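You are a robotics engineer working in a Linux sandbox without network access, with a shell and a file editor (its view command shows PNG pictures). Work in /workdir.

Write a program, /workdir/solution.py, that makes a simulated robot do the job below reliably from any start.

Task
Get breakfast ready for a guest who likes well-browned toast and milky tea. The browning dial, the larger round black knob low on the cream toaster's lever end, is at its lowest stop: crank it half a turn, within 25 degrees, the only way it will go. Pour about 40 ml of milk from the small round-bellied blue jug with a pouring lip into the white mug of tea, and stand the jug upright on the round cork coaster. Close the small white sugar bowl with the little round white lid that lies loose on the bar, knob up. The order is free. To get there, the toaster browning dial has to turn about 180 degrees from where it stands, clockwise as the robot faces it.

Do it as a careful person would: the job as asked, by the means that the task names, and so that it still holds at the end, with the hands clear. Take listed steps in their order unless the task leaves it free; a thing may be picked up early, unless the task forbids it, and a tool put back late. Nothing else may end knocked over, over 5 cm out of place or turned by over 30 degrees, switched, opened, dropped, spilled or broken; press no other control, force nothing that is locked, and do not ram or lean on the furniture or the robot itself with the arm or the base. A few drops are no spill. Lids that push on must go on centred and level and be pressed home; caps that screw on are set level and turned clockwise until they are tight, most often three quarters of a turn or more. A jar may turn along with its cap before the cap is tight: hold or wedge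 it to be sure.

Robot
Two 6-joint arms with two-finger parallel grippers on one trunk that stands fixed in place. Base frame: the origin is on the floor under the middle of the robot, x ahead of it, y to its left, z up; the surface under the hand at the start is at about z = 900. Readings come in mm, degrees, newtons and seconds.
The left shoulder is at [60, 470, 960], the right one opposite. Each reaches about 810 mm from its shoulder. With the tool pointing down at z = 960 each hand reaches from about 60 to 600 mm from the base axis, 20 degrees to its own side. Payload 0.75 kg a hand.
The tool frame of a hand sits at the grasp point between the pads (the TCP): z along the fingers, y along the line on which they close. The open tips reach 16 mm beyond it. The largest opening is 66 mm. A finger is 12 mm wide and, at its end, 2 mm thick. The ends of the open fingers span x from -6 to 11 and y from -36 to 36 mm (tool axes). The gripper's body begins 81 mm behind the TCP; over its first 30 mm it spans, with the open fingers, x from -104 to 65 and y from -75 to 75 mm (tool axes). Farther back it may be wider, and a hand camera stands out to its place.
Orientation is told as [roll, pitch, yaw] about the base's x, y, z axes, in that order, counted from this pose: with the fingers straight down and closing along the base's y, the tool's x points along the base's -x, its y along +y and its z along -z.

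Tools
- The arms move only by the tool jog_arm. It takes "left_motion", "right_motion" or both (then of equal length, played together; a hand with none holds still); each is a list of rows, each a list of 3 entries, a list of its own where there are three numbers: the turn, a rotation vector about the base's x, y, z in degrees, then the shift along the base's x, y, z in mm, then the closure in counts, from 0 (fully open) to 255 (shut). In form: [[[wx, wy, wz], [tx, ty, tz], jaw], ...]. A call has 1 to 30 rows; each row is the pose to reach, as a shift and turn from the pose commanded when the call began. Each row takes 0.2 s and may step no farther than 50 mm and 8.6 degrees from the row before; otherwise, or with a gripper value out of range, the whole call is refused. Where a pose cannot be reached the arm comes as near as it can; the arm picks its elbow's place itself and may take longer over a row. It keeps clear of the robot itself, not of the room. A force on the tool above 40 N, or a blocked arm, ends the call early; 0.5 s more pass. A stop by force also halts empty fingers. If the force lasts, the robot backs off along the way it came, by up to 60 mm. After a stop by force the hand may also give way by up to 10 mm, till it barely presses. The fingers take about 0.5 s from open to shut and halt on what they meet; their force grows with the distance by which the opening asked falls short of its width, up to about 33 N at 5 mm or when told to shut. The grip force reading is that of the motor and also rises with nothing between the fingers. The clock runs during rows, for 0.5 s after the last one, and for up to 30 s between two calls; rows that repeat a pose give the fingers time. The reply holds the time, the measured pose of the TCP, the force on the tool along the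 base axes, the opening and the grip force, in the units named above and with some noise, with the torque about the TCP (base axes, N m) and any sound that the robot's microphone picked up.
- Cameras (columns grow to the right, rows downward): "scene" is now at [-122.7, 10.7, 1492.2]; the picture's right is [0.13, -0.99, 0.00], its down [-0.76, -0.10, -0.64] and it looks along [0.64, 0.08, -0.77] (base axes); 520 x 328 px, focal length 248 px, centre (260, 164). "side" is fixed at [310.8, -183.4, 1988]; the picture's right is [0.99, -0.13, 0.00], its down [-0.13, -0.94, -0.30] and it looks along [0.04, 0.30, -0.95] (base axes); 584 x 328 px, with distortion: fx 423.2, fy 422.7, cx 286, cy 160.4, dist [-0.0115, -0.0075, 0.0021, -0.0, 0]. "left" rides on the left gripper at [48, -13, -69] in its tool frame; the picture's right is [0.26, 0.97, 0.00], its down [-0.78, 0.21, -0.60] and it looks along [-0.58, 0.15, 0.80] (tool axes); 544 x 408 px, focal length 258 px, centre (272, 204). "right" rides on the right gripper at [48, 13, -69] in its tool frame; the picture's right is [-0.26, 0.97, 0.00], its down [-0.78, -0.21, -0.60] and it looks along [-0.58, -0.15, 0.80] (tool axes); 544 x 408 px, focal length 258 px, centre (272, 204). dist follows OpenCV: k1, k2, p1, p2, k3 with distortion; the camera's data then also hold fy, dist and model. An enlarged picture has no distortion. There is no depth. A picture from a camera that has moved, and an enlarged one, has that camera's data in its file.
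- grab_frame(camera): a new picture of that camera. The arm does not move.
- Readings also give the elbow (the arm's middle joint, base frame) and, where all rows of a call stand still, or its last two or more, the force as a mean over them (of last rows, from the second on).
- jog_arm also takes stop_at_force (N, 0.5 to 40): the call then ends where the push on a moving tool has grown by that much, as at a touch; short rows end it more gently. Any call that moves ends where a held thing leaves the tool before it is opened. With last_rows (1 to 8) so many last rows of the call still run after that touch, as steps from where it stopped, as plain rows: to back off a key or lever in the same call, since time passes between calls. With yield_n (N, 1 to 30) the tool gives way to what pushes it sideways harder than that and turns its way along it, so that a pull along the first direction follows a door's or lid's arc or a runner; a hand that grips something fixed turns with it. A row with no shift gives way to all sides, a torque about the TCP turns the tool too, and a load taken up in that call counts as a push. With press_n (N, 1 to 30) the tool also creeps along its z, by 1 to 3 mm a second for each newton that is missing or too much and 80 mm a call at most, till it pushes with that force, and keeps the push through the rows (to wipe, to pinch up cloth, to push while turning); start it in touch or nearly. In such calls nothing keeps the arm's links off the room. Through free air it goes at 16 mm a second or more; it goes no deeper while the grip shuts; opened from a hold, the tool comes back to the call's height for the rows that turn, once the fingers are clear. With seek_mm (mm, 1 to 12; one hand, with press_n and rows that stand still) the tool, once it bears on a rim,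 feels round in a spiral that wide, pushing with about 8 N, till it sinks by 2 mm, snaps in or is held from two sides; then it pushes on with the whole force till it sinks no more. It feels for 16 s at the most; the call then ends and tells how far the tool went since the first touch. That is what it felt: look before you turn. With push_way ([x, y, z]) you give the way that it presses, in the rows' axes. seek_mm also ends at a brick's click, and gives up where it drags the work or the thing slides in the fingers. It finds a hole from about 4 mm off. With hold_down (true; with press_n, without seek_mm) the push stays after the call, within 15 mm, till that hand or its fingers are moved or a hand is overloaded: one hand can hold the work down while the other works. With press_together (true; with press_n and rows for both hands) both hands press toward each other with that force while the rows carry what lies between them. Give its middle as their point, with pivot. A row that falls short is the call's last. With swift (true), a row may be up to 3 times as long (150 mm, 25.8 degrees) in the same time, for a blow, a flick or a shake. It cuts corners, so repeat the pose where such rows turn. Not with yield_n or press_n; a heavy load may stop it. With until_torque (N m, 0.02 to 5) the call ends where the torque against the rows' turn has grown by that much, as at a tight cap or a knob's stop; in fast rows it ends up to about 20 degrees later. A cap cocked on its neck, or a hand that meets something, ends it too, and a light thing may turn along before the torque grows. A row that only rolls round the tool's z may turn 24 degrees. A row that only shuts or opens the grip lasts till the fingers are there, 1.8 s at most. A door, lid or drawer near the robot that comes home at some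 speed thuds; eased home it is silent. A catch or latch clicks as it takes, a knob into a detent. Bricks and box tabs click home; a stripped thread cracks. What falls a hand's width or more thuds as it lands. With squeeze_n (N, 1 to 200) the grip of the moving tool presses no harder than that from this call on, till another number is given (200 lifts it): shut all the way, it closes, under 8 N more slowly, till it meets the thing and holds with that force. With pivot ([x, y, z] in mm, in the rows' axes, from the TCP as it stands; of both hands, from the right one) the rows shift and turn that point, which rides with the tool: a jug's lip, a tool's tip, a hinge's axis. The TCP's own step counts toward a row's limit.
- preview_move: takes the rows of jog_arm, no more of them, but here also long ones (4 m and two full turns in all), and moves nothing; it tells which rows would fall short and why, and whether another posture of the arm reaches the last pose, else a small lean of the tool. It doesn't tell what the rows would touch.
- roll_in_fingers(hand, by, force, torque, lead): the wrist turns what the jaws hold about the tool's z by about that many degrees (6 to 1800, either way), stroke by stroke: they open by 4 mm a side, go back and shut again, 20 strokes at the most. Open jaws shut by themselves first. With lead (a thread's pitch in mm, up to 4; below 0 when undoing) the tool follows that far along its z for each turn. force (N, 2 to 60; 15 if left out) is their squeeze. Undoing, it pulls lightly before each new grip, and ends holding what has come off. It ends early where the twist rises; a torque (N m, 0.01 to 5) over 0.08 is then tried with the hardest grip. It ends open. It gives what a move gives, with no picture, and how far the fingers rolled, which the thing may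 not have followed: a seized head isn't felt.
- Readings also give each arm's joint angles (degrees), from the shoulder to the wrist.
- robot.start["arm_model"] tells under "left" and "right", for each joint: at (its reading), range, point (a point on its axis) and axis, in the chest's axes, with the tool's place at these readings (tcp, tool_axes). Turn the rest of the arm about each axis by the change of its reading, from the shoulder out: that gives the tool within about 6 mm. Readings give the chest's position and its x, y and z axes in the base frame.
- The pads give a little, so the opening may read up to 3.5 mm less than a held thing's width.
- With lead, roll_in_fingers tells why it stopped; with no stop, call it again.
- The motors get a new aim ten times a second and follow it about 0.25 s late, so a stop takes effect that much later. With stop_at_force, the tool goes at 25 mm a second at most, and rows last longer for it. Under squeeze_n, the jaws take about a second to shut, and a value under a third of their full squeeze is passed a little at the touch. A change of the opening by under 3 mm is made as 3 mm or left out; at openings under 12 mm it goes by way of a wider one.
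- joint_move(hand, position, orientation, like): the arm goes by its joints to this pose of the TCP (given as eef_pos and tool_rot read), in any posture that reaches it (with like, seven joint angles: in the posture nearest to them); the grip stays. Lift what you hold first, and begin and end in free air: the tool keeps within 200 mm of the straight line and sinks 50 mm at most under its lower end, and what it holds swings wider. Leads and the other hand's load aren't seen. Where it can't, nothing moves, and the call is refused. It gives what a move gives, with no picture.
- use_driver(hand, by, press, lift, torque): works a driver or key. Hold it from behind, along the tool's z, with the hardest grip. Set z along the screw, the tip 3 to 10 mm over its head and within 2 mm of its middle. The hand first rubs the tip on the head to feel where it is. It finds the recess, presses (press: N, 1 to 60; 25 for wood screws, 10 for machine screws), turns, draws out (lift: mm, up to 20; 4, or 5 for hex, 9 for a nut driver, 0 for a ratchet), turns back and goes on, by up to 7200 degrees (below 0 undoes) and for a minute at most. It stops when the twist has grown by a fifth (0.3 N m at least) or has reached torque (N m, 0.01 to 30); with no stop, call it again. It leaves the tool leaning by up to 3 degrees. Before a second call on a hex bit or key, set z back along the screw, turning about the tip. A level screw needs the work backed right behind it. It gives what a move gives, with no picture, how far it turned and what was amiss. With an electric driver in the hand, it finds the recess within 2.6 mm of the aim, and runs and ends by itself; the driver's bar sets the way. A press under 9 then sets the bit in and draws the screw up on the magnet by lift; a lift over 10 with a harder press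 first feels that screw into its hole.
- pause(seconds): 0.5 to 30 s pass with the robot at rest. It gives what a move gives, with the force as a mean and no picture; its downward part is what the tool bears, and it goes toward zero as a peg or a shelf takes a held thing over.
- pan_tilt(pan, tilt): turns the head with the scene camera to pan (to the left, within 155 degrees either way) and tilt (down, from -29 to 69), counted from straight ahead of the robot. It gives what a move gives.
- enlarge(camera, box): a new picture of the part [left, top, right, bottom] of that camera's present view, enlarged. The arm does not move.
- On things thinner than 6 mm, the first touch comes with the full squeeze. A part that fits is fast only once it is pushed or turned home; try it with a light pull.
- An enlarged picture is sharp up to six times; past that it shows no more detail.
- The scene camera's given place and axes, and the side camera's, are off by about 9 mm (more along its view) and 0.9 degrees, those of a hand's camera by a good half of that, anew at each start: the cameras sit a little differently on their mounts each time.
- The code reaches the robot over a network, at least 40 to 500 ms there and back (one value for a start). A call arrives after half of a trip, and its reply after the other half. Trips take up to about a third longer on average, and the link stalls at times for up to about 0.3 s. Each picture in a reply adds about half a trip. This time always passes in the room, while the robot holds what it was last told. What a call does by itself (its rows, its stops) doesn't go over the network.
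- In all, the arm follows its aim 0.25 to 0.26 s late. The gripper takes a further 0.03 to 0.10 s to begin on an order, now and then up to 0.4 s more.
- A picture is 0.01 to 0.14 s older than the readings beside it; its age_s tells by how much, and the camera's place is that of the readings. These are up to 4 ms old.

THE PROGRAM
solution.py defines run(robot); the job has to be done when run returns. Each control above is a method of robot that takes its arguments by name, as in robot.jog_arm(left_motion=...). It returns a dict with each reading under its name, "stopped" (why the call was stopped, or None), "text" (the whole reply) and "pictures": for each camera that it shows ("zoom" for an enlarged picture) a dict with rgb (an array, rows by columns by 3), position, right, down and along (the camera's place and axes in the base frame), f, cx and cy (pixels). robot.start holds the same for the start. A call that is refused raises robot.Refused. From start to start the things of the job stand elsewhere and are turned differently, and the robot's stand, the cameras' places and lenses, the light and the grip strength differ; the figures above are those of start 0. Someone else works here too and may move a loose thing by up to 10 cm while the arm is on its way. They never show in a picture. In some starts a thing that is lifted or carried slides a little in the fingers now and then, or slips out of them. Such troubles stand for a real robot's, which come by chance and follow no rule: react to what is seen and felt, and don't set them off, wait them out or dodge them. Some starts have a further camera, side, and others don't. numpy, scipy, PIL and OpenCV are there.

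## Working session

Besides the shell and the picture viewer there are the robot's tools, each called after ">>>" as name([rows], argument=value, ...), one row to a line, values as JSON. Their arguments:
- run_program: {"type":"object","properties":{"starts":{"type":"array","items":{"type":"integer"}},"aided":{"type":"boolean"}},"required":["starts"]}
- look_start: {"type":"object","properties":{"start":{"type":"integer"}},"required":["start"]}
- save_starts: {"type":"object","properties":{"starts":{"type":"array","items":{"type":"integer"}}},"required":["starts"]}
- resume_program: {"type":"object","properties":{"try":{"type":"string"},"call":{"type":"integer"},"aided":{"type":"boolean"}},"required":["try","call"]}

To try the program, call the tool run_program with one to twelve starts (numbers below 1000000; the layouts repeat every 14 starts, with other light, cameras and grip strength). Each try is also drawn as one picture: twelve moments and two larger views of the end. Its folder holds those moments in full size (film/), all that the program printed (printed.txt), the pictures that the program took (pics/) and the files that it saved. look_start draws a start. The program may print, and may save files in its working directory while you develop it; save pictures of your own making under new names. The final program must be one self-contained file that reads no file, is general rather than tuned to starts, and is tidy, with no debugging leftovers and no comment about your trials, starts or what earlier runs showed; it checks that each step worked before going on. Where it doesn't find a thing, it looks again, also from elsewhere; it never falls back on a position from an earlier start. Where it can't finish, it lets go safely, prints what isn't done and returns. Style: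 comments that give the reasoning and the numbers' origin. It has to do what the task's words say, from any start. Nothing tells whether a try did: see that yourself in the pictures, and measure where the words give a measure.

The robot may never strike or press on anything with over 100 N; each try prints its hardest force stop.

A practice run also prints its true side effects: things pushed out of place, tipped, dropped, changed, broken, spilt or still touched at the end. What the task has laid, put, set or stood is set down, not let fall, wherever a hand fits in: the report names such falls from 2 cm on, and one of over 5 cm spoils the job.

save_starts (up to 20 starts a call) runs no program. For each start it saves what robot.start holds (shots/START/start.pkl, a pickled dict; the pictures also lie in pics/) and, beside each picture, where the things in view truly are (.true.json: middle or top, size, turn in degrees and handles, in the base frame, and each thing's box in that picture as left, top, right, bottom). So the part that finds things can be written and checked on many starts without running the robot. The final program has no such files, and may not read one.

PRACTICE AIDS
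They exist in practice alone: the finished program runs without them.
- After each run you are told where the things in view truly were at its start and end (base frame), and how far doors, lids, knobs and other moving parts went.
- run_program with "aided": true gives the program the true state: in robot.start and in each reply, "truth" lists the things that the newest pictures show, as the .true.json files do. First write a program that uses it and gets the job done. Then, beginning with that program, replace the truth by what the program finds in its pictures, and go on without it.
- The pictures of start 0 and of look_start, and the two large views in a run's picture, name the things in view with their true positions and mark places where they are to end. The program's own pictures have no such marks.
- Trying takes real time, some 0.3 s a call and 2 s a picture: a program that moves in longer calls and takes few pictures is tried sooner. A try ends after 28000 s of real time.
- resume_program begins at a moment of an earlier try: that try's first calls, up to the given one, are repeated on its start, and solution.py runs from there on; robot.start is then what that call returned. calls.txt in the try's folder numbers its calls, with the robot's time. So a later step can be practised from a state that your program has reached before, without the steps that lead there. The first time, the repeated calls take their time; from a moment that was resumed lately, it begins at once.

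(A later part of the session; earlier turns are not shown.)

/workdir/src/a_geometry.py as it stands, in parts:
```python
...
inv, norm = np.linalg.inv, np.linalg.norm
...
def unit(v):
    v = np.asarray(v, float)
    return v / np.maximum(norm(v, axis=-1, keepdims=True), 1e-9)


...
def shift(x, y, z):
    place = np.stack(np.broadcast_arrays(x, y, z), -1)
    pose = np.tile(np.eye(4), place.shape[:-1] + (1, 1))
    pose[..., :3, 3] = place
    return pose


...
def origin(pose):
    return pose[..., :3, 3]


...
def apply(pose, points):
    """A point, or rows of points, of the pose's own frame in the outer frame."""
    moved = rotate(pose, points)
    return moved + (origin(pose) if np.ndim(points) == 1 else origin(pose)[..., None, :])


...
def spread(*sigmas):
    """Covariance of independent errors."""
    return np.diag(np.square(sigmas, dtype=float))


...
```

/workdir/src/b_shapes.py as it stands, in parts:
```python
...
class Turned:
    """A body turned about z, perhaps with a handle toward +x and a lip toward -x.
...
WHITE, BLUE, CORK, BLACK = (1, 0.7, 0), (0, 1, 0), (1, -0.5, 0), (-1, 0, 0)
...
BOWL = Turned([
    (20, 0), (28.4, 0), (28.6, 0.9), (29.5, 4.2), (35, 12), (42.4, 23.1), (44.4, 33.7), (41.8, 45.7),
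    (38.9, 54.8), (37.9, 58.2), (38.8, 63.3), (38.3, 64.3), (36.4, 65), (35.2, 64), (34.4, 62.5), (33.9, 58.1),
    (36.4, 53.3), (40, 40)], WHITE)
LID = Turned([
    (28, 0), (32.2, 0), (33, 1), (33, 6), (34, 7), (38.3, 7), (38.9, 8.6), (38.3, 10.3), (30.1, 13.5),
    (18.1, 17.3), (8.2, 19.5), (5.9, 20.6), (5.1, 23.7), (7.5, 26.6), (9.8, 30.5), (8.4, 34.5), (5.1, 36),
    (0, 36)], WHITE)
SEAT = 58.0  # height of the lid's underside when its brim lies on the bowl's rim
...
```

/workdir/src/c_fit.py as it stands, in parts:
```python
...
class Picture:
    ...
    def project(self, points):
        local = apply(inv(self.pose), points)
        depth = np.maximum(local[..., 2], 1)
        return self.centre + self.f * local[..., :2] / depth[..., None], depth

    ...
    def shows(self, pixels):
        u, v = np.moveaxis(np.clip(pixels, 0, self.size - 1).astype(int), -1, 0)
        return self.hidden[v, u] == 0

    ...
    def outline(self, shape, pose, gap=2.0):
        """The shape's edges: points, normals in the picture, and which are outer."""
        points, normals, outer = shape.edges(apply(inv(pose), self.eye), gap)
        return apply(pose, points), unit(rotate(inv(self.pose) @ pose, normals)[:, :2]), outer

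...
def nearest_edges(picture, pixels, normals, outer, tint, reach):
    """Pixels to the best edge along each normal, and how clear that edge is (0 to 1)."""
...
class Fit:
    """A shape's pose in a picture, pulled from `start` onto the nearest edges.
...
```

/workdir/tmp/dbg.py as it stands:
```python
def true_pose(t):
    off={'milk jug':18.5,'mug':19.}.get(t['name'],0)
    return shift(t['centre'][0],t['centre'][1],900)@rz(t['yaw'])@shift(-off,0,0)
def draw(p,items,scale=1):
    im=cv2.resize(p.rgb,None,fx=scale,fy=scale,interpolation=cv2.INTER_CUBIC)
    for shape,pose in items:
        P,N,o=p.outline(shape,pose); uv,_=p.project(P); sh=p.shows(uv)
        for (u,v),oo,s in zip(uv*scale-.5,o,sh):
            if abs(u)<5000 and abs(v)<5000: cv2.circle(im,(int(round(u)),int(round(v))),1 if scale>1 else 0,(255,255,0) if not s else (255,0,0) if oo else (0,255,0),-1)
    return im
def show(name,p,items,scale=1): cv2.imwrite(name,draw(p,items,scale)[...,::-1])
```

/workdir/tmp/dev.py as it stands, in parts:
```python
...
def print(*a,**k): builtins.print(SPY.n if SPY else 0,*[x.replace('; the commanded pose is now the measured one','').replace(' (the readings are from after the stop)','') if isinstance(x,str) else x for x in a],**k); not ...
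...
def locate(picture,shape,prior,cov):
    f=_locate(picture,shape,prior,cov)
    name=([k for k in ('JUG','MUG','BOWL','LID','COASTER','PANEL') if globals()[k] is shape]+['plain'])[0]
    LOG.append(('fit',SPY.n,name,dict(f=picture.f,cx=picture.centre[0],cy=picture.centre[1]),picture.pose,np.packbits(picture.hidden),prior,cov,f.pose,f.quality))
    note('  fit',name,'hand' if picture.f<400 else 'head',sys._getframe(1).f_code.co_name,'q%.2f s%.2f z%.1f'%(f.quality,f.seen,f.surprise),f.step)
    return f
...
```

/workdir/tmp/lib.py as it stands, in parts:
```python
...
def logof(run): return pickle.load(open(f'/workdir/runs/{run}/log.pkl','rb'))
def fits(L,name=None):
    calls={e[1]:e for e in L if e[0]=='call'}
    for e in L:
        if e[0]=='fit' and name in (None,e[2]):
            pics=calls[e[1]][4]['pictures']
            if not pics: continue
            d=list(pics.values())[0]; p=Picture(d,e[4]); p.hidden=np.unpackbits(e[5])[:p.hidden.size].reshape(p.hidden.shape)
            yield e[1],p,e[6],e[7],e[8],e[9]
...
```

View /workdir/tmp/m.png

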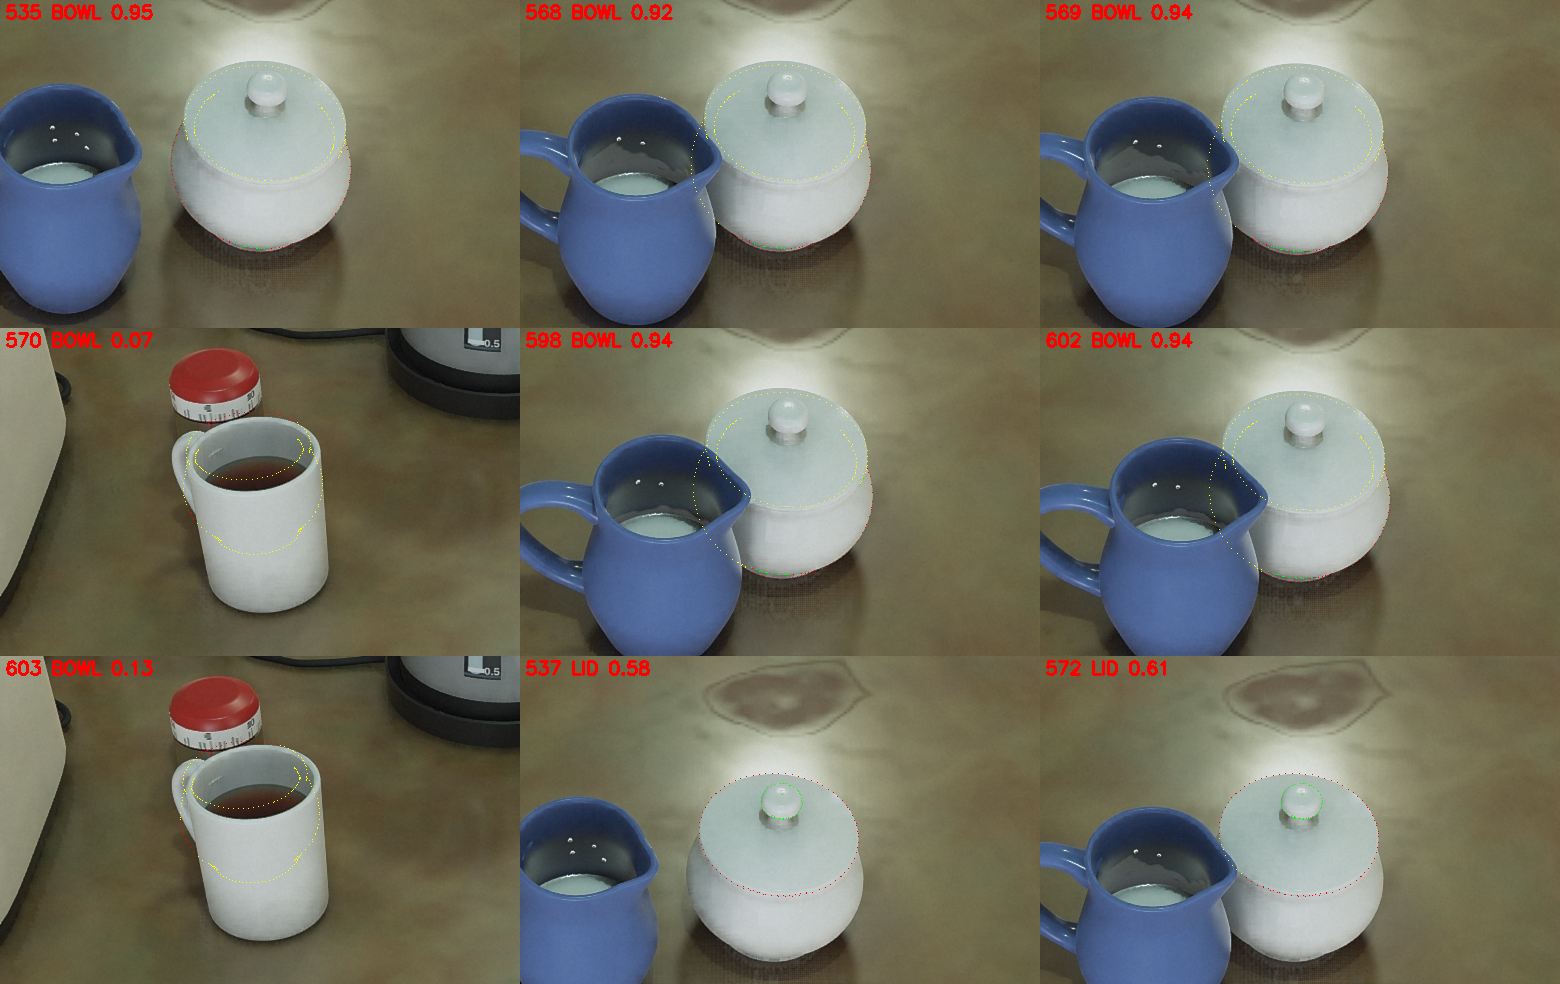

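```bash
cd /workdir/tmp && cat > m6.py <<'EOF'
from lib import *
KNOB=Turned([(0.1,20.6),(5.9,20.6),(5.1,23.7),(7.5,26.6),(9.8,30.5),(8.4,34.5),(5.1,36),(0,36)],WHITE)
for run in ['011_start0','011_start9','011_start11']+['013_start%d'%s for s in (15,16,17,18,19,20,21,22,24,26,27)]:
    L=logof(run); F=[f for f in fits(L,'BOWL') if f[1].f>400 and f[5]>0.6]
    out=[]
    for n,p,prior,cov,pose,q in (F[0],F[-1]):
        seen=p.shows(p.project(p.outline(BOWL,pose)[0])[0]).mean()
        p.hidden[3:-3,3:-3]=0; p.gradients={}
        seat=pose@shift(0,0,SEAT); ray=np.r_[unit(origin(seat)-p.eye),0,0,0]; c=spread(7,7,3.5,.9,.9,1.5)+256*np.outer(ray,ray)
        f=locate(p,LID,seat,c)
        P,N,o=p.outline(LID,f.pose,1.0); k=apply(inv(f.pose),P)[:,2]>21; pix,dep=p.project(P[k]); sc=p.f/dep.mean()
        miss,clear=nearest_edges(p,pix,N[k],0*o[k]>0,LID.tint,max(2,1.5*sc))
        b=Fit(p,BOWL,pose,pose,c,(1,1))
        out.append(f'{n}: bowl q{q:.2f} s{seen:.2f} unmasked {b.quality:.2f} lid q{f.quality:.2f} knob {np.mean(clear*(abs(miss)/sc<.8)):.2f}')
    print(run,' | '.join(out))
EOF
python3 m6.py; cd ..; cat runs/01[13]_*/detail.txt | grep 'head identify' | awk '{q=substr($6,2); if(q>0.3&&q<0.7) print $3, $6, $7, $8}' | sort | uniq -c | awk '{printf "%s %s %s %s; ", $2,$3,$4,$5}'
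```

```text
011_start0 12: bowl q0.72 s1.00 unmasked 0.71 lid q0.63 knob 0.40 | 267: bowl q0.64 s0.35 unmasked 0.33 lid q0.66 knob 0.62
011_start9 12: bowl q0.82 s1.00 unmasked 0.81 lid q0.69 knob 0.33 | 279: bowl q0.82 s0.31 unmasked 0.40 lid q0.69 knob 0.69
011_start11 14: bowl q0.85 s1.00 unmasked 0.85 lid q0.74 knob 0.39 | 358: bowl q0.83 s0.40 unmasked 0.46 lid q0.84 knob 0.65
013_start15 12: bowl q0.82 s1.00 unmasked 0.80 lid q0.68 knob 0.30 | 831: bowl q0.67 s0.39 unmasked 0.40 lid q0.70 knob 0.51
013_start16 12: bowl q0.89 s1.00 unmasked 0.89 lid q0.79 knob 0.44 | 283: bowl q0.82 s0.42 unmasked 0.46 lid q0.77 knob 0.59
013_start17 13: bowl q0.90 s1.00 unmasked 0.90 lid q0.85 knob 0.48 | 525: bowl q0.93 s0.45 unmasked 0.52 lid q0.83 knob 0.66
013_start18 12: bowl q0.97 s1.00 unmasked 0.95 lid q0.71 knob 0.25 | 593: bowl q0.88 s0.41 unmasked 0.46 lid q0.81 knob 0.63
013_start19 12: bowl q0.76 s1.00 unmasked 0.75 lid q0.68 knob 0.33 | 303: bowl q0.67 s0.79 unmasked 0.56 lid q0.51 knob 0.58
013_start20 12: bowl q0.73 s1.00 unmasked 0.72 lid q0.68 knob 0.35 | 370: bowl q0.67 s0.75 unmasked 0.54 lid q0.43 knob 0.32
013_start21 12: bowl q0.83 s1.00 unmasked 0.83 lid q0.45 knob 0.26 | 693: bowl q0.84 s0.46 unmasked 0.44 lid q0.52 knob 0.69
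013_start22 14: bowl q0.86 s1.00 unmasked 0.86 lid q0.69 knob 0.27 | 584: bowl q0.75 s0.43 unmasked 0.47 lid q0.75 knob 0.74
013_start24 12: bowl q0.71 s1.00 unmasked 0.73 lid q0.61 knob 0.42 | 294: bowl q0.74 s0.35 unmasked 0.42 lid q0.72 knob 0.60
013_start26 12: bowl q0.84 s1.00 unmasked 0.85 lid q0.65 knob 0.31 | 339: bowl q0.79 s0.49 unmasked 0.48 lid q0.75 knob 0.66
013_start27 14: bowl q0.93 s1.00 unmasked 0.92 lid q0.77 knob 0.38 | 364: bowl q0.91 s0.47 unmasked 0.47 lid q0.71 knob 0.41
BOWL q0.30 s1.00 z1.1; BOWL q0.30 s1.00 z1.2; BOWL q0.31 s1.00 z0.6; BOWL q0.31 s1.00 z1.2; BOWL q0.32 s1.00 z1.2; BOWL q0.32 s1.00 z1.3; BOWL q0.34 s1.00 z0.8; BOWL q0.34 s1.00 z1.2; BOWL q0.38 s1.00 z0.6; BOWL q0.39 s0.19 z0.7; BOWL q0.40 s0.19 z0.7; BOWL q0.40 s1.00 z0.2; BOWL q0.41 s1.00 z0.3; BOWL q0.41 s1.00 z0.7; BOWL q0.42 s0.52 z0.2; BOWL q0.42 s1.00 z0.3; BOWL q0.42 s1.00 z0.4; BOWL q0.42 s1.00 z0.5; BOWL q0.42 s1.00 z0.6; BOWL q0.42 s1.00 z0.7; BOWL q0.43 s0.20 z0.7; BOWL q0.43 s1.00 z0.3; BOWL q0.43 s1.00 z0.4; BOWL q0.43 s1.00 z0.5; BOWL q0.43 s1.00 z0.6; BOWL q0.44 s1.00 z0.4; BOWL q0.44 s1.00 z0.5; BOWL q0.44 s1.00 z0.6; BOWL q0.44 s1.00 z1.0; BOWL q0.44 s1.00 z1.4; BOWL q0.45 s0.20 z0.7; BOWL q0.45 s0.21 z0.7; BOWL q0.45 s1.00 z0.4; BOWL q0.45 s1.00 z0.6; BOWL q0.45 s1.00 z1.4; BOWL q0.46 s0.21 z0.7; BOWL q0.46 s1.00 z0.4; BOWL q0.46 s1.00 z0.5; BOWL q0.46 s1.00 z0.6; BOWL q0.46 s1.00 z1.3; BOWL q0.46 s1.00 z1.4; BOWL q0.47 s0.20 z0.7; BOWL q0.47 s0.52 z1.0; BOWL q0.47 s1.00 z0.5; BOWL q0.47 s1.00 z0.7; BOWL q0.47 s1.00 z1.2; BOWL q0.47 s1.00 z1.4; BOWL q0.47 s1.00 z1.5; BOWL q0.48 s0.21 z0.7; BOWL q0.48 s0.22 z0.7; BOWL q0.48 s0.40 z0.2; BOWL q0.48 s0.48 z0.6; BOWL q0.48 s1.00 z0.4; BOWL q0.48 s1.00 z0.5; BOWL q0.48 s1.00 z0.6; BOWL q0.48 s1.00 z1.3; BOWL q0.48 s1.00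 z1.4; BOWL q0.48 s1.00 z1.5; BOWL q0.49 s0.23 z0.7; BOWL q0.49 s1.00 z0.4; BOWL q0.49 s1.00 z0.5; BOWL q0.49 s1.00 z0.8; BOWL q0.49 s1.00 z1.3; BOWL q0.49 s1.00 z1.4; BOWL q0.49 s1.00 z1.5; BOWL q0.50 s1.00 z0.3; BOWL q0.50 s1.00 z0.5; BOWL q0.50 s1.00 z1.3; BOWL q0.50 s1.00 z1.4; BOWL q0.51 s0.21 z0.1; BOWL q0.51 s0.39 z0.9; BOWL q0.51 s1.00 z0.5; BOWL q0.51 s1.00 z0.6; BOWL q0.51 s1.00 z0.7; BOWL q0.51 s1.00 z1.3; BOWL q0.51 s1.00 z1.4; BOWL q0.52 s1.00 z0.5; BOWL q0.52 s1.00 z0.6; BOWL q0.56 s0.41 z0.1; BOWL q0.56 s1.00 z0.7; BOWL q0.58 s0.42 z0.2; BOWL q0.60 s0.22 z0.6; BOWL q0.61 s0.22 z0.2; BOWL q0.61 s0.22 z1.3; BOWL q0.62 s0.22 z0.2; BOWL q0.62 s0.22 z0.5; BOWL q0.63 s0.22 z0.5; BOWL q0.64 s0.22 z1.3; BOWL q0.64 s0.35 z0.8; BOWL q0.65 s0.21 z1.3; BOWL q0.65 s0.22 z0.5; BOWL q0.65 s0.22 z0.6; BOWL q0.65 s0.34 z0.2; BOWL q0.66 s0.34 z0.3; BOWL q0.66 s0.39 z0.5; BOWL q0.67 s0.38 z0.4; BOWL q0.67 s0.39 z0.5; BOWL q0.68 s0.39 z0.5; COASTER q0.52 s1.00 z0.5; COASTER q0.55 s1.00 z0.4; COASTER q0.55 s1.00 z0.5; COASTER q0.58 s1.00 z0.2; COASTER q0.58 s1.00 z0.3; COASTER q0.59 s1.00 z0.3; COASTER q0.59 s1.00 z0.4; COASTER q0.59 s1.00 z0.5; COASTER q0.60 s1.00 z0.2; COASTER q0.60 s1.00 z0.3; COASTER q0.60 s1.00 z0.4; COASTER q0.61 s1.00 z0.3; COASTER q0.61 s1.00 z0.5; COASTER q0.62 s1.00 z0.2; COASTER q0.62 s1.00 z0.3; COASTER q0.62 s1.00 z0.4; COASTER q0.63 s1.00 z0.2; COASTER q0.63 s1.00 z0.3; COASTER q0.63 s1.00 z0.4; COASTER q0.65 s1.00 z0.3; COASTER q0.68 s0.73 z0.6; LID q0.30 s0.79 z0.3; LID q0.31 s1.00 z0.4; LID q0.32 s0.81 z0.3; LID q0.32 s1.00 z0.3; LID q0.32 s1.00 z0.4; LID q0.32 s1.00 z0.5; LID q0.35 s0.35 z0.7; LID q0.36 s1.00 z0.4; LID q0.40 s0.34 z0.8; LID q0.43 s1.00 z0.9; LID q0.44 s0.43 z0.5; LID q0.44 s1.00 z0.9; LID q0.50 s0.49 z3.6; LID q0.51 s0.90 z1.3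; LID q0.52 s1.00 z0.3; LID q0.53 s0.85 z0.7; LID q0.54 s0.43 z0.7; LID q0.54 s0.85 z0.7; LID q0.54 s0.88 z0.6; LID q0.54 s0.89 z0.4; LID q0.54 s0.91 z1.3; LID q0.55 s0.52 z1.5; LID q0.56 s1.00 z0.3; LID q0.56 s1.00 z0.9; LID q0.57 s1.00 z0.5; LID q0.58 s1.00 z0.5; LID q0.58 s1.00 z1.1; LID q0.59 s1.00 z0.5; LID q0.61 s0.94 z0.5; LID q0.61 s1.00 z0.4; LID q0.64 s1.00 z0.3; LID q0.64 s1.00 z0.4; LID q0.69 s1.00 z0.2; LID q0.69 s1.00 z0.3; PANEL q0.36 s1.00 z0.4; PANEL q0.66 s1.00 z0.9; PANEL q0.66 s1.00 z1.0; PANEL q0.67 s1.00 z0.8; PANEL q0.67 s1.00 z0.9; PANEL q0.67 s1.00 z1.0; PANEL q0.68 s1.00 z0.9; PANEL q0.69 s1.00 z0.9; PANEL q0.69 s1.00 z1.0; plain q0.30 s1.00 z0.5; plain q0.32 s1.00 z0.6; plain q0.32 s1.00 z0.9; plain q0.33 s1.00 z0.7; plain q0.33 s1.00 z0.9; plain q0.36 s1.00 z0.4; plain q0.36 s1.00 z1.8; plain q0.39 s1.00 z0.7; plain q0.39 s1.00 z4.5; plain q0.48 s0.61 z0.9; plain q0.49 s0.60 z0.9; plain q0.51 s1.00 z0.3; plain q0.53 s1.00 z0.6; plain q0.54 s1.00 z0.7; plain q0.54 s1.00 z2.0; plain q0.59 s1.00 z0.5; plain q0.59 s1.00 z0.6; plain q0.60 s1.00 z0.5; plain q0.61 s1.00 z0.4; plain q0.61 s1.00 z0.5; plain q0.62 s1.00 z0.1; plain q0.62 s1.00 z0.5; plain q0.62 s1.00 z0.6; plain q0.63 s1.00 z0.5; plain q0.63 s1.00 z0.6; plain q0.63 s1.00 z2.7; plain q0.64 s1.00 z0.5; plain q0.64 s1.00 z1.2; plain q0.65 s1.00 z0.3; plain q0.65 s1.00 z0.4; plain q0.66 s1.00 z1.5; plain q0.67 s1.00 z0.6; plain q0.67 s1.00 z0.7; plain q0.67 s1.00 z0.9; plain q0.67 s1.00 z1.8; plain q0.68 s1.00 z0.8; plain q0.68 s1.00 z0.9; 
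```

```bash
cd /workdir && for r in runs/011_* runs/013_* runs/016_start5; do echo -n "$(basename $r): "; awk '/ begin /{exit} /head identify/{printf "%s %s ", substr($3,1,2), substr($6,2)}' $r/detail.txt; echo -n " || later min coaster:"; grep 'COASTER head identify' $r/detail.txt | awk '{printf " %s/%s", substr($6,3), substr($7,2)}' | cut -c1-110; done; ls shots | wc -l; ls shots | sort -n | tr '\n' ' '
```

```text
011_start0: pl 0.88 pl 0.86 BO 0.72 BO 0.70 BO 0.28 PA 0.99 LI 0.56 LI 0.73 CO 0.88  || later min coaster: .88/1.00 .85/1.00 .79/0.72 .79/0.72
011_start11: pl 0.86 pl 0.51 pl 0.29 pl 0.78 BO 0.85 PA 1.00 LI 0.85 CO 0.92  || later min coaster: .92/1.00 .83/1.00 .84/1.00 .80/1.00 .70/0.70 .70/0.70
011_start5: pl 0.95 pl 0.78 BO 0.72 BO 0.27 BO 0.31 PA 0.74 PA 0.36 PA 0.25 LI 0.87 CO 0.92  || later min coaster: .92/1.00 .58/1.00 .55/1.00 .60/1.00 .59/1.00 .62/1.00 .59/1.00 .55/1.00 .62/1.00 .22/1.00 .21/1.00 .58/1.00 .
011_start9: pl 0.82 pl 0.78 BO 0.82 PA 1.00 LI 0.83 CO 0.84  || later min coaster: .84/1.00 .89/1.00 .87/1.00 .78/0.72 .77/0.72
013_start15: pl 0.85 pl 0.86 BO 0.82 PA 0.92 LI 0.90 CO 0.88  || later min coaster: .88/1.00 .88/1.00 .87/1.00 .89/1.00 .89/1.00 .89/1.00 .89/1.00 .88/1.00 .88/1.00 .87/1.00 .87/1.00 .89/1.00 .
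013_start16: pl 0.90 pl 0.76 BO 0.89 PA 0.99 LI 0.80 CO 0.93  || later min coaster: .93/1.00 .91/1.00 .94/1.00 .80/0.71 .81/0.71
013_start17: pl 0.66 pl 0.87 pl 0.86 BO 0.90 PA 1.00 LI 0.92 CO 0.99  || later min coaster: .99/1.00 .94/1.00 .93/1.00 .94/1.00 .95/0.73 .97/1.00 .97/1.00 .97/1.00 .98/1.00 .98/1.00 .97/1.00 .94/0.72
013_start18: pl 0.95 pl 0.82 BO 0.97 PA 1.00 LI 0.84 CO 0.92  || later min coaster: .92/1.00 .90/1.00 .93/1.00 .90/1.00 .93/1.00 .90/1.00 .90/1.00 .93/1.00 .93/1.00 .90/1.00 .68/0.73
013_start19: pl 0.94 pl 0.75 BO 0.76 PA 1.00 LI 0.88 CO 0.90  || later min coaster: .90/1.00 .89/1.00 .90/1.00 .73/0.73 .73/0.73
013_start20: pl 1.00 pl 0.89 BO 0.73 BO 0.27 BO 0.28 PA 1.00 LI 0.88 CO 0.96  || later min coaster: .96/1.00 .98/1.00 .98/1.00 .98/1.00 .93/0.72 .93/0.72
013_start21: pl 0.94 pl 0.87 BO 0.83 PA 1.00 LI 0.88 CO 0.93  || later min coaster: .93/1.00 .95/1.00 .95/1.00 .96/1.00 .94/1.00 .95/1.00 .95/1.00 .94/1.00 .94/1.00 .94/1.00 .95/1.00 .95/1.00 .
013_start22: pl 0.83 pl 0.63 pl 0.32 pl 0.68 BO 0.86 PA 1.00 LI 0.85 CO 0.77  || later min coaster: .77/1.00 .83/1.00 .83/1.00 .78/1.00 .78/1.00 .79/1.00 .77/1.00 .77/1.00 .77/1.00 .78/0.70
013_start24: pl 0.94 pl 0.87 BO 0.71 BO 0.07 BO 0.05 PA 1.00 LI 0.78 CO 0.95  || later min coaster: .95/1.00 .97/1.00 .95/0.72 .97/0.72
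013_start26: pl 1.00 pl 0.80 BO 0.84 PA 1.00 LI 0.86 CO 0.95  || later min coaster: .95/1.00 .98/1.00 .94/1.00 .95/1.00 .97/0.73 .97/0.73
013_start27: pl 0.78 pl 0.54 pl 0.39 pl 0.75 BO 0.93 PA 0.95 LI 0.82 CO 0.91  || later min coaster: .91/1.00 .91/1.00 .91/1.00 .94/1.00 .90/0.71 .88/0.71
016_start5: pl 0.91 pl 0.80 BO 0.71 BO 0.10 BO 0.31 PA 0.79 LI 0.86 CO 0.89  || later min coaster: .89/1.00
14
0 1 2 3 4 5 6 7 8 9 10 11 12 13 
```

```bash
cd /workdir; ls; wc -l src/*.py; cat build.sh; cat src/a_geometry.py src/b_shapes.py
```

```text
__pycache__
build.sh
old
pics
runs
shots
solution.py
src
start0
tmp
  148 src/a_geometry.py
  177 src/b_shapes.py
  186 src/c_fit.py
  310 src/d_arm.py
  113 src/e_things.py
  317 src/f_bar.py
  304 src/g_milk.py
  101 src/h_dial.py
   78 src/i_lid.py
   36 src/z_run.py
 1770 total
#!/bin/bash
# dev build: ./build.sh [tmp/xN.py]     final build: ./build.sh final
cd /workdir
if [ "$1" = final ]; then cat src/*.py > solution.py; else cat tmp/watchdog.py src/*.py tmp/dbg.py tmp/dev.py "$@" > solution.py; fi; python3 -m py_compile solution.py
"""Breakfast: turn up the toaster, pour milk into the tea, close the sugar bowl.

Each thing is known by its shape. The head camera finds it, and the hand's
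camera fits that shape again close up, which also tells how far the hand truly
is from where the motors say. Every step is judged by a new look, and the next
one is planned from what that look shows.

Lengths are in mm, angles in degrees; a pose is a 4 x 4 matrix in the base frame.
"""
from contextlib import suppress
from functools import cached_property

import cv2
import numpy as np
from scipy.interpolate import CubicSpline, PchipInterpolator
from scipy.spatial.transform import Rotation

inv, norm = np.linalg.inv, np.linalg.norm

COUNTER = 900.0  # height of the bar, from the robot's description


class Trouble(Exception):
    """A step did not work out; the text says what was seen or felt."""


class Blocked(Trouble):
    """Trying again is of no use until something else has changed."""


# ---------------------------------------------------------------- geometry
# These helpers also take arrays of angles and stacks of poses.

def unit(v):
    v = np.asarray(v, float)
    return v / np.maximum(norm(v, axis=-1, keepdims=True), 1e-9)


def wrap(angle):
    return (angle + 180) % 360 - 180


def bearing(v):
    return np.degrees(np.arctan2(v[..., 1], v[..., 0]))


def shift(x, y, z):
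    place = np.stack(np.broadcast_arrays(x, y, z), -1)
    pose = np.tile(np.eye(4), place.shape[:-1] + (1, 1))
    pose[..., :3, 3] = place
    return pose


def turn(i, j, angle):
    """The turn that takes axis i toward axis j."""
    angle = np.radians(angle)
    pose = np.tile(np.eye(4), np.shape(angle) + (1, 1))
    pose[..., i, i] = pose[..., j, j] = np.cos(angle)
    pose[..., j, i], pose[..., i, j] = np.sin(angle), -np.sin(angle)
    return pose


def rx(angle):
    return turn(1, 2, angle)


def ry(angle):
    return turn(2, 0, angle)


def rz(angle):
    return turn(0, 1, angle)


def origin(pose):
    return pose[..., :3, 3]


def rotate(pose, vectors):
    return np.asarray(vectors, float) @ np.swapaxes(pose[..., :3, :3], -1, -2)


def apply(pose, points):
    """A point, or rows of points, of the pose's own frame in the outer frame."""
    moved = rotate(pose, points)
    return moved + (origin(pose) if np.ndim(points) == 1 else origin(pose)[..., None, :])


def nudge(pose, step):
    """The pose after a step: shift and rotation vector about its own origin."""
    step = np.asarray(step, float)
    spin = Rotation.from_rotvec(step[..., 3:].reshape(-1, 3), degrees=True).as_matrix()
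    spun = spin.reshape(step.shape[:-1] + (3, 3)) @ pose[..., :3, :3]
    moved = shift(*np.moveaxis(origin(pose) + step[..., :3], -1, 0))
    moved[..., :3, :3] = spun
    return moved


def step_between(start, end):
    """The step that nudges start onto end."""
    spin = end[..., :3, :3] @ np.swapaxes(start[..., :3, :3], -1, -2)
    spin = Rotation.from_matrix(spin.reshape(-1, 3, 3)).as_rotvec(degrees=True)
    offset = origin(end) - origin(start)
    return np.concatenate([offset, spin.reshape(offset.shape)], -1)


def lever(arm):
    """Turns a step about one point into the same step about a point `arm` away."""
    matrix = np.eye(6)
    matrix[:3, 3:] = np.radians(np.cross(np.eye(3), arm)).T
    return matrix


def straight(start, end, count):
    return nudge(start, np.linspace(0, 1, count)[:, None] * step_between(start, end))


def heading(pose):
    return bearing(pose[..., :3, 0])


def lean(pose):
    return np.degrees(np.arccos(np.clip(pose[..., 2, 2], -1, 1)))


def standing(pose, height):
    """The same place and heading, but upright and at that height."""
    return shift(pose[0, 3], pose[1, 3], height) @ rz(heading(pose))


def pointing(azimuth, dip):
    """Fingers toward azimuth and `dip` below level, the hand's camera under them."""
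    return rz(azimuth) @ ry(90 + np.asarray(dip))


def spread(*sigmas):
    """Covariance of independent errors."""
    return np.diag(np.square(sigmas, dtype=float))


def grid(*axes):
    return np.stack(np.meshgrid(*axes, indexing="ij"), -1).reshape(-1, len(axes)).astype(float)


def around_zero(reach, step):
    return np.arange(-int(reach / step), int(reach / step) + 1) * step


# ------------------------------------------------------------------ shapes
# A shape tells which edges it shows to an eye: points on them, their outward
# normals, and which of them have the background on the outer side. Its tint is
# the way in which it differs from that background (lighter, bluer, greener).

def smoothed(points, pieces, kind):
    points = np.asarray(points, float)
    knots = np.r_[0, np.cumsum(norm(np.diff(points, axis=0), axis=1) ** 0.7)]
    places = np.arange((len(points) - 1) * pieces + 1) / pieces
    return kind(knots, points)(np.interp(places, np.arange(len(points)), knots))


class Turned:
    """A body turned about z, perhaps with a handle toward +x and a lip toward -x.

    profile: (radius, height) up the outside and down the inside.
    handle: (x, height) along its middle; tube: its half thickness and half width.
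    lip: how far it stands out, its angular half width, the height where it begins.
    """

    FINE = 4  # cells per mm in the tables that tell inside from outside

    def __init__(self, profile, tint, handle=None, tube=None, lip=None):
        self.tint, self.tube, self.lip = unit(tint), tube, lip
        profile = smoothed(profile, 5, PchipInterpolator)
        self.radius, self.height = profile.max(0)
        self.middle = np.array([0, 0, self.height / 2])
        r, z = profile.T[..., None]
        a = np.radians(np.arange(0, 361, 5))
        r = r + self.bulge(a, z)
        self.skins = [np.stack([r * np.cos(a), r * np.sin(a), z + 0 * a], -1)]
        self.section = np.zeros((150 * self.FINE, 100 * self.FINE), np.uint8)
        closed = np.r_[profile, [[0, profile[-1, 1]], [0, profile[0, 1]]]]
        cv2.fillPoly(self.section, [np.int32(closed * self.FINE * 16)], 1, shift=4)
        if handle:
            line = smoothed(handle, 8, CubicSpline)
            middle = np.insert(line, 1, 0, axis=1)[:, None]
            across = np.cross([0, -1, 0], unit(np.gradient(middle, axis=0)))
            a = np.radians(np.arange(0, 361, 20))[:, None]
            self.skins.append(middle + across * tube[0] * np.cos(a) - np.array([0, tube[1], 0]) * np.sin(a))
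            drawn = cv2.polylines(np.ones_like(self.section), [np.int32(line * self.FINE * 16)], False, 0, shift=4)
            self.from_handle = cv2.distanceTransform(drawn, cv2.DIST_L2, 5) / self.FINE
        self.normals = [unit(np.cross(np.gradient(s, axis=1), np.gradient(s, axis=0))) for s in self.skins]
        self.parts = [s[::3, ::2].reshape(-1, 3) for s in self.skins]

    def bulge(self, angle, z):
        if not self.lip:
            return 0 * angle * z
        size, width, begin = self.lip
        aside = wrap(np.degrees(angle) - 180)
        rise = np.clip((z - begin) / (self.height - begin), 0, 1.2)
        return size * np.exp(-(aside / width) ** 2) * rise ** 1.2

    def inside(self, points):
        x, y, z = np.moveaxis(points, -1, 0)
        r = np.hypot(x, y) - self.bulge(np.arctan2(y, x), z)
        rows, columns = self.section.shape
        row, at_r, at_x = (np.clip(v * self.FINE + 0.5, 0, n - 1).astype(int)
                           for v, n in ((z, rows), (r, columns), (x, columns)))
        hit = self.section[row, at_r] > 0
        if self.tube:
            hit |= np.hypot(self.from_handle[row, at_x] / self.tube[0], y / self.tube[1]) < 1
        return hit & (z >= 0)

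    def edges(self, eye, gap):
        # An edge lies wherever the skin turns away from the eye.
        found = []
        for skin, normal in zip(self.skins, self.normals):
            facing = np.sum(normal * (skin - eye), -1)
            both = np.dstack([skin, normal])
            for di, dj in ((1, 0), (0, 1)):
                here, there = facing[:len(facing) - di, :facing.shape[1] - dj], facing[di:, dj:]
                i, j = np.nonzero(here * there < 0)
                share = (here[i, j] / (here[i, j] - there[i, j]))[:, None]
                found.append(both[i, j] * (1 - share) + both[i + di, j + dj] * share)
        found = np.vstack(found)
        _, sparse = np.unique(np.round(found[:, :3] / gap) @ [1, 1e3, 1e6], return_index=True)
        points, normals = found[sparse, :3], unit(found[sparse, 3:])
        rays = unit(eye - points) * np.r_[0.5, 2:130:2][:, None, None]
        seen = ~self.inside(points + 0.7 * normals + rays).any(0)
        outer = ~self.inside(points + 1.2 * normals - rays).any(0)
        return points[seen], normals[seen], outer[seen]


class Lines:
    """Straight edges, each as its two ends and a direction out of the thing."""

    def __init__(self, lines, tint):
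        self.tint, self.lines = unit(tint), np.array(lines, float)

    def edges(self, eye, gap):
        points, normals = [], []
        for start, end, out in self.lines:
            count = int(norm(end - start) / gap) + 1
            along = start + (end - start) * (np.arange(count)[:, None] + 0.5) / count
            normal = unit(np.cross(end - start, along - eye))
            points.append(along)
            normals.append(normal * np.sign(normal @ out)[:, None])
        points = np.vstack(points)
        return points, np.vstack(normals), np.ones(len(points), bool)


class Silhouettes:
    """The outer edges of several shapes of one tint, each with its pose."""

    def __init__(self, middle, *members):
        self.members, self.tint, self.middle = members, members[0][0].tint, np.array(middle, float)

    def edges(self, eye, gap):
        found = []
        for shape, pose in self.members:
            points, normals, outer = shape.edges(apply(inv(pose), eye), 0.7 * gap)
            found.append((apply(pose, points[outer]), rotate(pose, normals[outer]), outer[outer]))
        return [np.concatenate(column) for column in zip(*found)]


# The crockery's measures are those of its outlines in calibrated pictures.
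WHITE, BLUE, CORK, BLACK = (1, 0.7, 0), (0, 1, 0), (1, -0.5, 0), (-1, 0, 0)
JUG_PROFILE = [
    (20, 0), (26.4, 0), (27.8, 1.5), (31.1, 10.9), (34.4, 21.2), (37.3, 35), (36.1, 46.9), (32.5, 62.2),
    (30.2, 73.2), (29.2, 81.6), (29.8, 91), (31, 98.4), (30.6, 99.4), (29.4, 100), (28.3, 99.4), (27.8, 98.2),
    (26.6, 91), (25.8, 82), (26.3, 73), (28.2, 62), (32.3, 46.9), (34.4, 34), (31.8, 21), (24, 5)]
MUG_PROFILE = [
    (25, 0), (32.7, 0), (36.3, 2), (37.6, 5.6), (38.4, 45), (39.1, 85), (39.2, 93), (38.3, 94.2), (36.7, 95),
    (35.8, 94.3), (35.1, 93), (34.1, 85), (33.7, 45), (33, 10)]
JUG = Turned(JUG_PROFILE, BLUE, tube=(4.1, 6.5), lip=(8.4, 19.7, 67.6), handle=[
    (27.6, 75.3), (35.3, 83.2), (46.1, 87.7), (65, 79.9), (71, 62.5), (62.9, 44.9), (50, 32.1), (33, 23.4)])
MUG = Turned(MUG_PROFILE, WHITE, tube=(4.5, 7.5), handle=[
    (37.9, 72.6), (44.6, 79), (53.7, 80.4), (66.7, 69.6), (70, 53.6), (64.1, 38.5), (52.2, 23.8), (36, 17.5)])
BOWL = Turned([
    (20, 0), (28.4, 0), (28.6, 0.9), (29.5, 4.2), (35, 12), (42.4, 23.1), (44.4, 33.7), (41.8, 45.7),
    (38.9, 54.8), (37.9, 58.2), (38.8, 63.3), (38.3, 64.3), (36.4, 65), (35.2, 64), (34.4, 62.5), (33.9, 58.1),
    (36.4, 53.3), (40, 40)], WHITE)
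LID = Turned([
    (28, 0), (32.2, 0), (33, 1), (33, 6), (34, 7), (38.3, 7), (38.9, 8.6), (38.3, 10.3), (30.1, 13.5),
    (18.1, 17.3), (8.2, 19.5), (5.9, 20.6), (5.1, 23.7), (7.5, 26.6), (9.8, 30.5), (8.4, 34.5), (5.1, 36),
    (0, 36)], WHITE)
SEAT = 58.0  # height of the lid's underside when its brim lies on the bowl's rim
COASTER = Turned([(40, 0), (49, 0), (50, 1), (50, 5), (49, 6), (40, 6)], CORK)


# The toaster is known by the black parts of its lever end: dial, cancel button,
# the lever's slot and the plinth. The origin is on the bar below the dial, in
# the plane of that end; x goes into the toaster.
DIAL_HEIGHT, DIAL_RADIUS, DIAL_DEPTH = 38.0, 11.8, 9.8
DIAL = Turned([(9, 0), (11.5, 0), (DIAL_RADIUS, 0.3), (11.4, 5), (11.1, 8.6), (9.9, DIAL_DEPTH), (0, DIAL_DEPTH)], BLACK)
BUTTON = Turned([(3, 0), (6, 0), (6.3, 0.3), (6.3, 3), (5.1, 4.2), (0, 4.2)], BLACK)
PANEL = Silhouettes(
    (0, 20, 50), (DIAL, shift(0, 0, DIAL_HEIGHT) @ ry(-90)), (BUTTON, shift(0, 60, 38.5) @ ry(-90)),
    (Lines([[(-0.7, 33.7, 73), (-0.7, 33.7, 120), (0, 1, 0)], [(-0.7, 26.3, 73), (-0.7, 26.3, 120), (0, -1, 0)],
            [(-0.7, 27.3, 72.8), (-0.7, 32.7, 72.8), (0, 0, -1)], [(0, -10, 16.6), (0, 70, 16.6), (0, 0, 1)]], BLACK),
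     np.eye(4)))


def finger_points(points, width):
    """Both fingers' points in the tool frame; y is given from the pad outward."""
    return [(np.array(points, float) + [0, width / 2, 0]) * [1, side, 1] for side in (1, -1)]


def finger_edges(width):
    """The outline of the fingers' front halves, measured like the crockery."""
    ends = [(8.6, 2, 16), (15.7, 16.5, -18), (7.6, -0.1, 16), (-0.1, -0.1, 16.2), (-1.1, -0.1, 16.2), (-23, 6, -45)]
    lines = []
    for side, p in zip((1, -1), finger_points(ends, width)):
        lines += [(p[0], p[1], (1, side, 0)), (p[2], p[3], (0, -side, 1)), (p[4], p[5], (-1, -side, 0))]
    return Lines(lines, BLACK)


def finger_parts(width):
    """Convex pieces that cover the fingers: the blades and their roots."""
    blade = [(9, 0, 16), (9, 2, 16), (-1, 0, 16), (-1, 2, 16), (22, 5, -45), (22, 28, -45), (-23, 6, -45),
             (-23, 28, -45)]
    root = [(16, 3, -18), (16, 16, -18), (29, 5, -37), (29, 24, -37), (30, 6, -52), (30, 26, -52), (-26, 7, -55),
            (-26, 30, -55), (10, 7, -70), (10, 30, -70), (-26, 9, -85), (-26, 30, -85)]
    return finger_points(blade, width) + finger_points(root, width)
```

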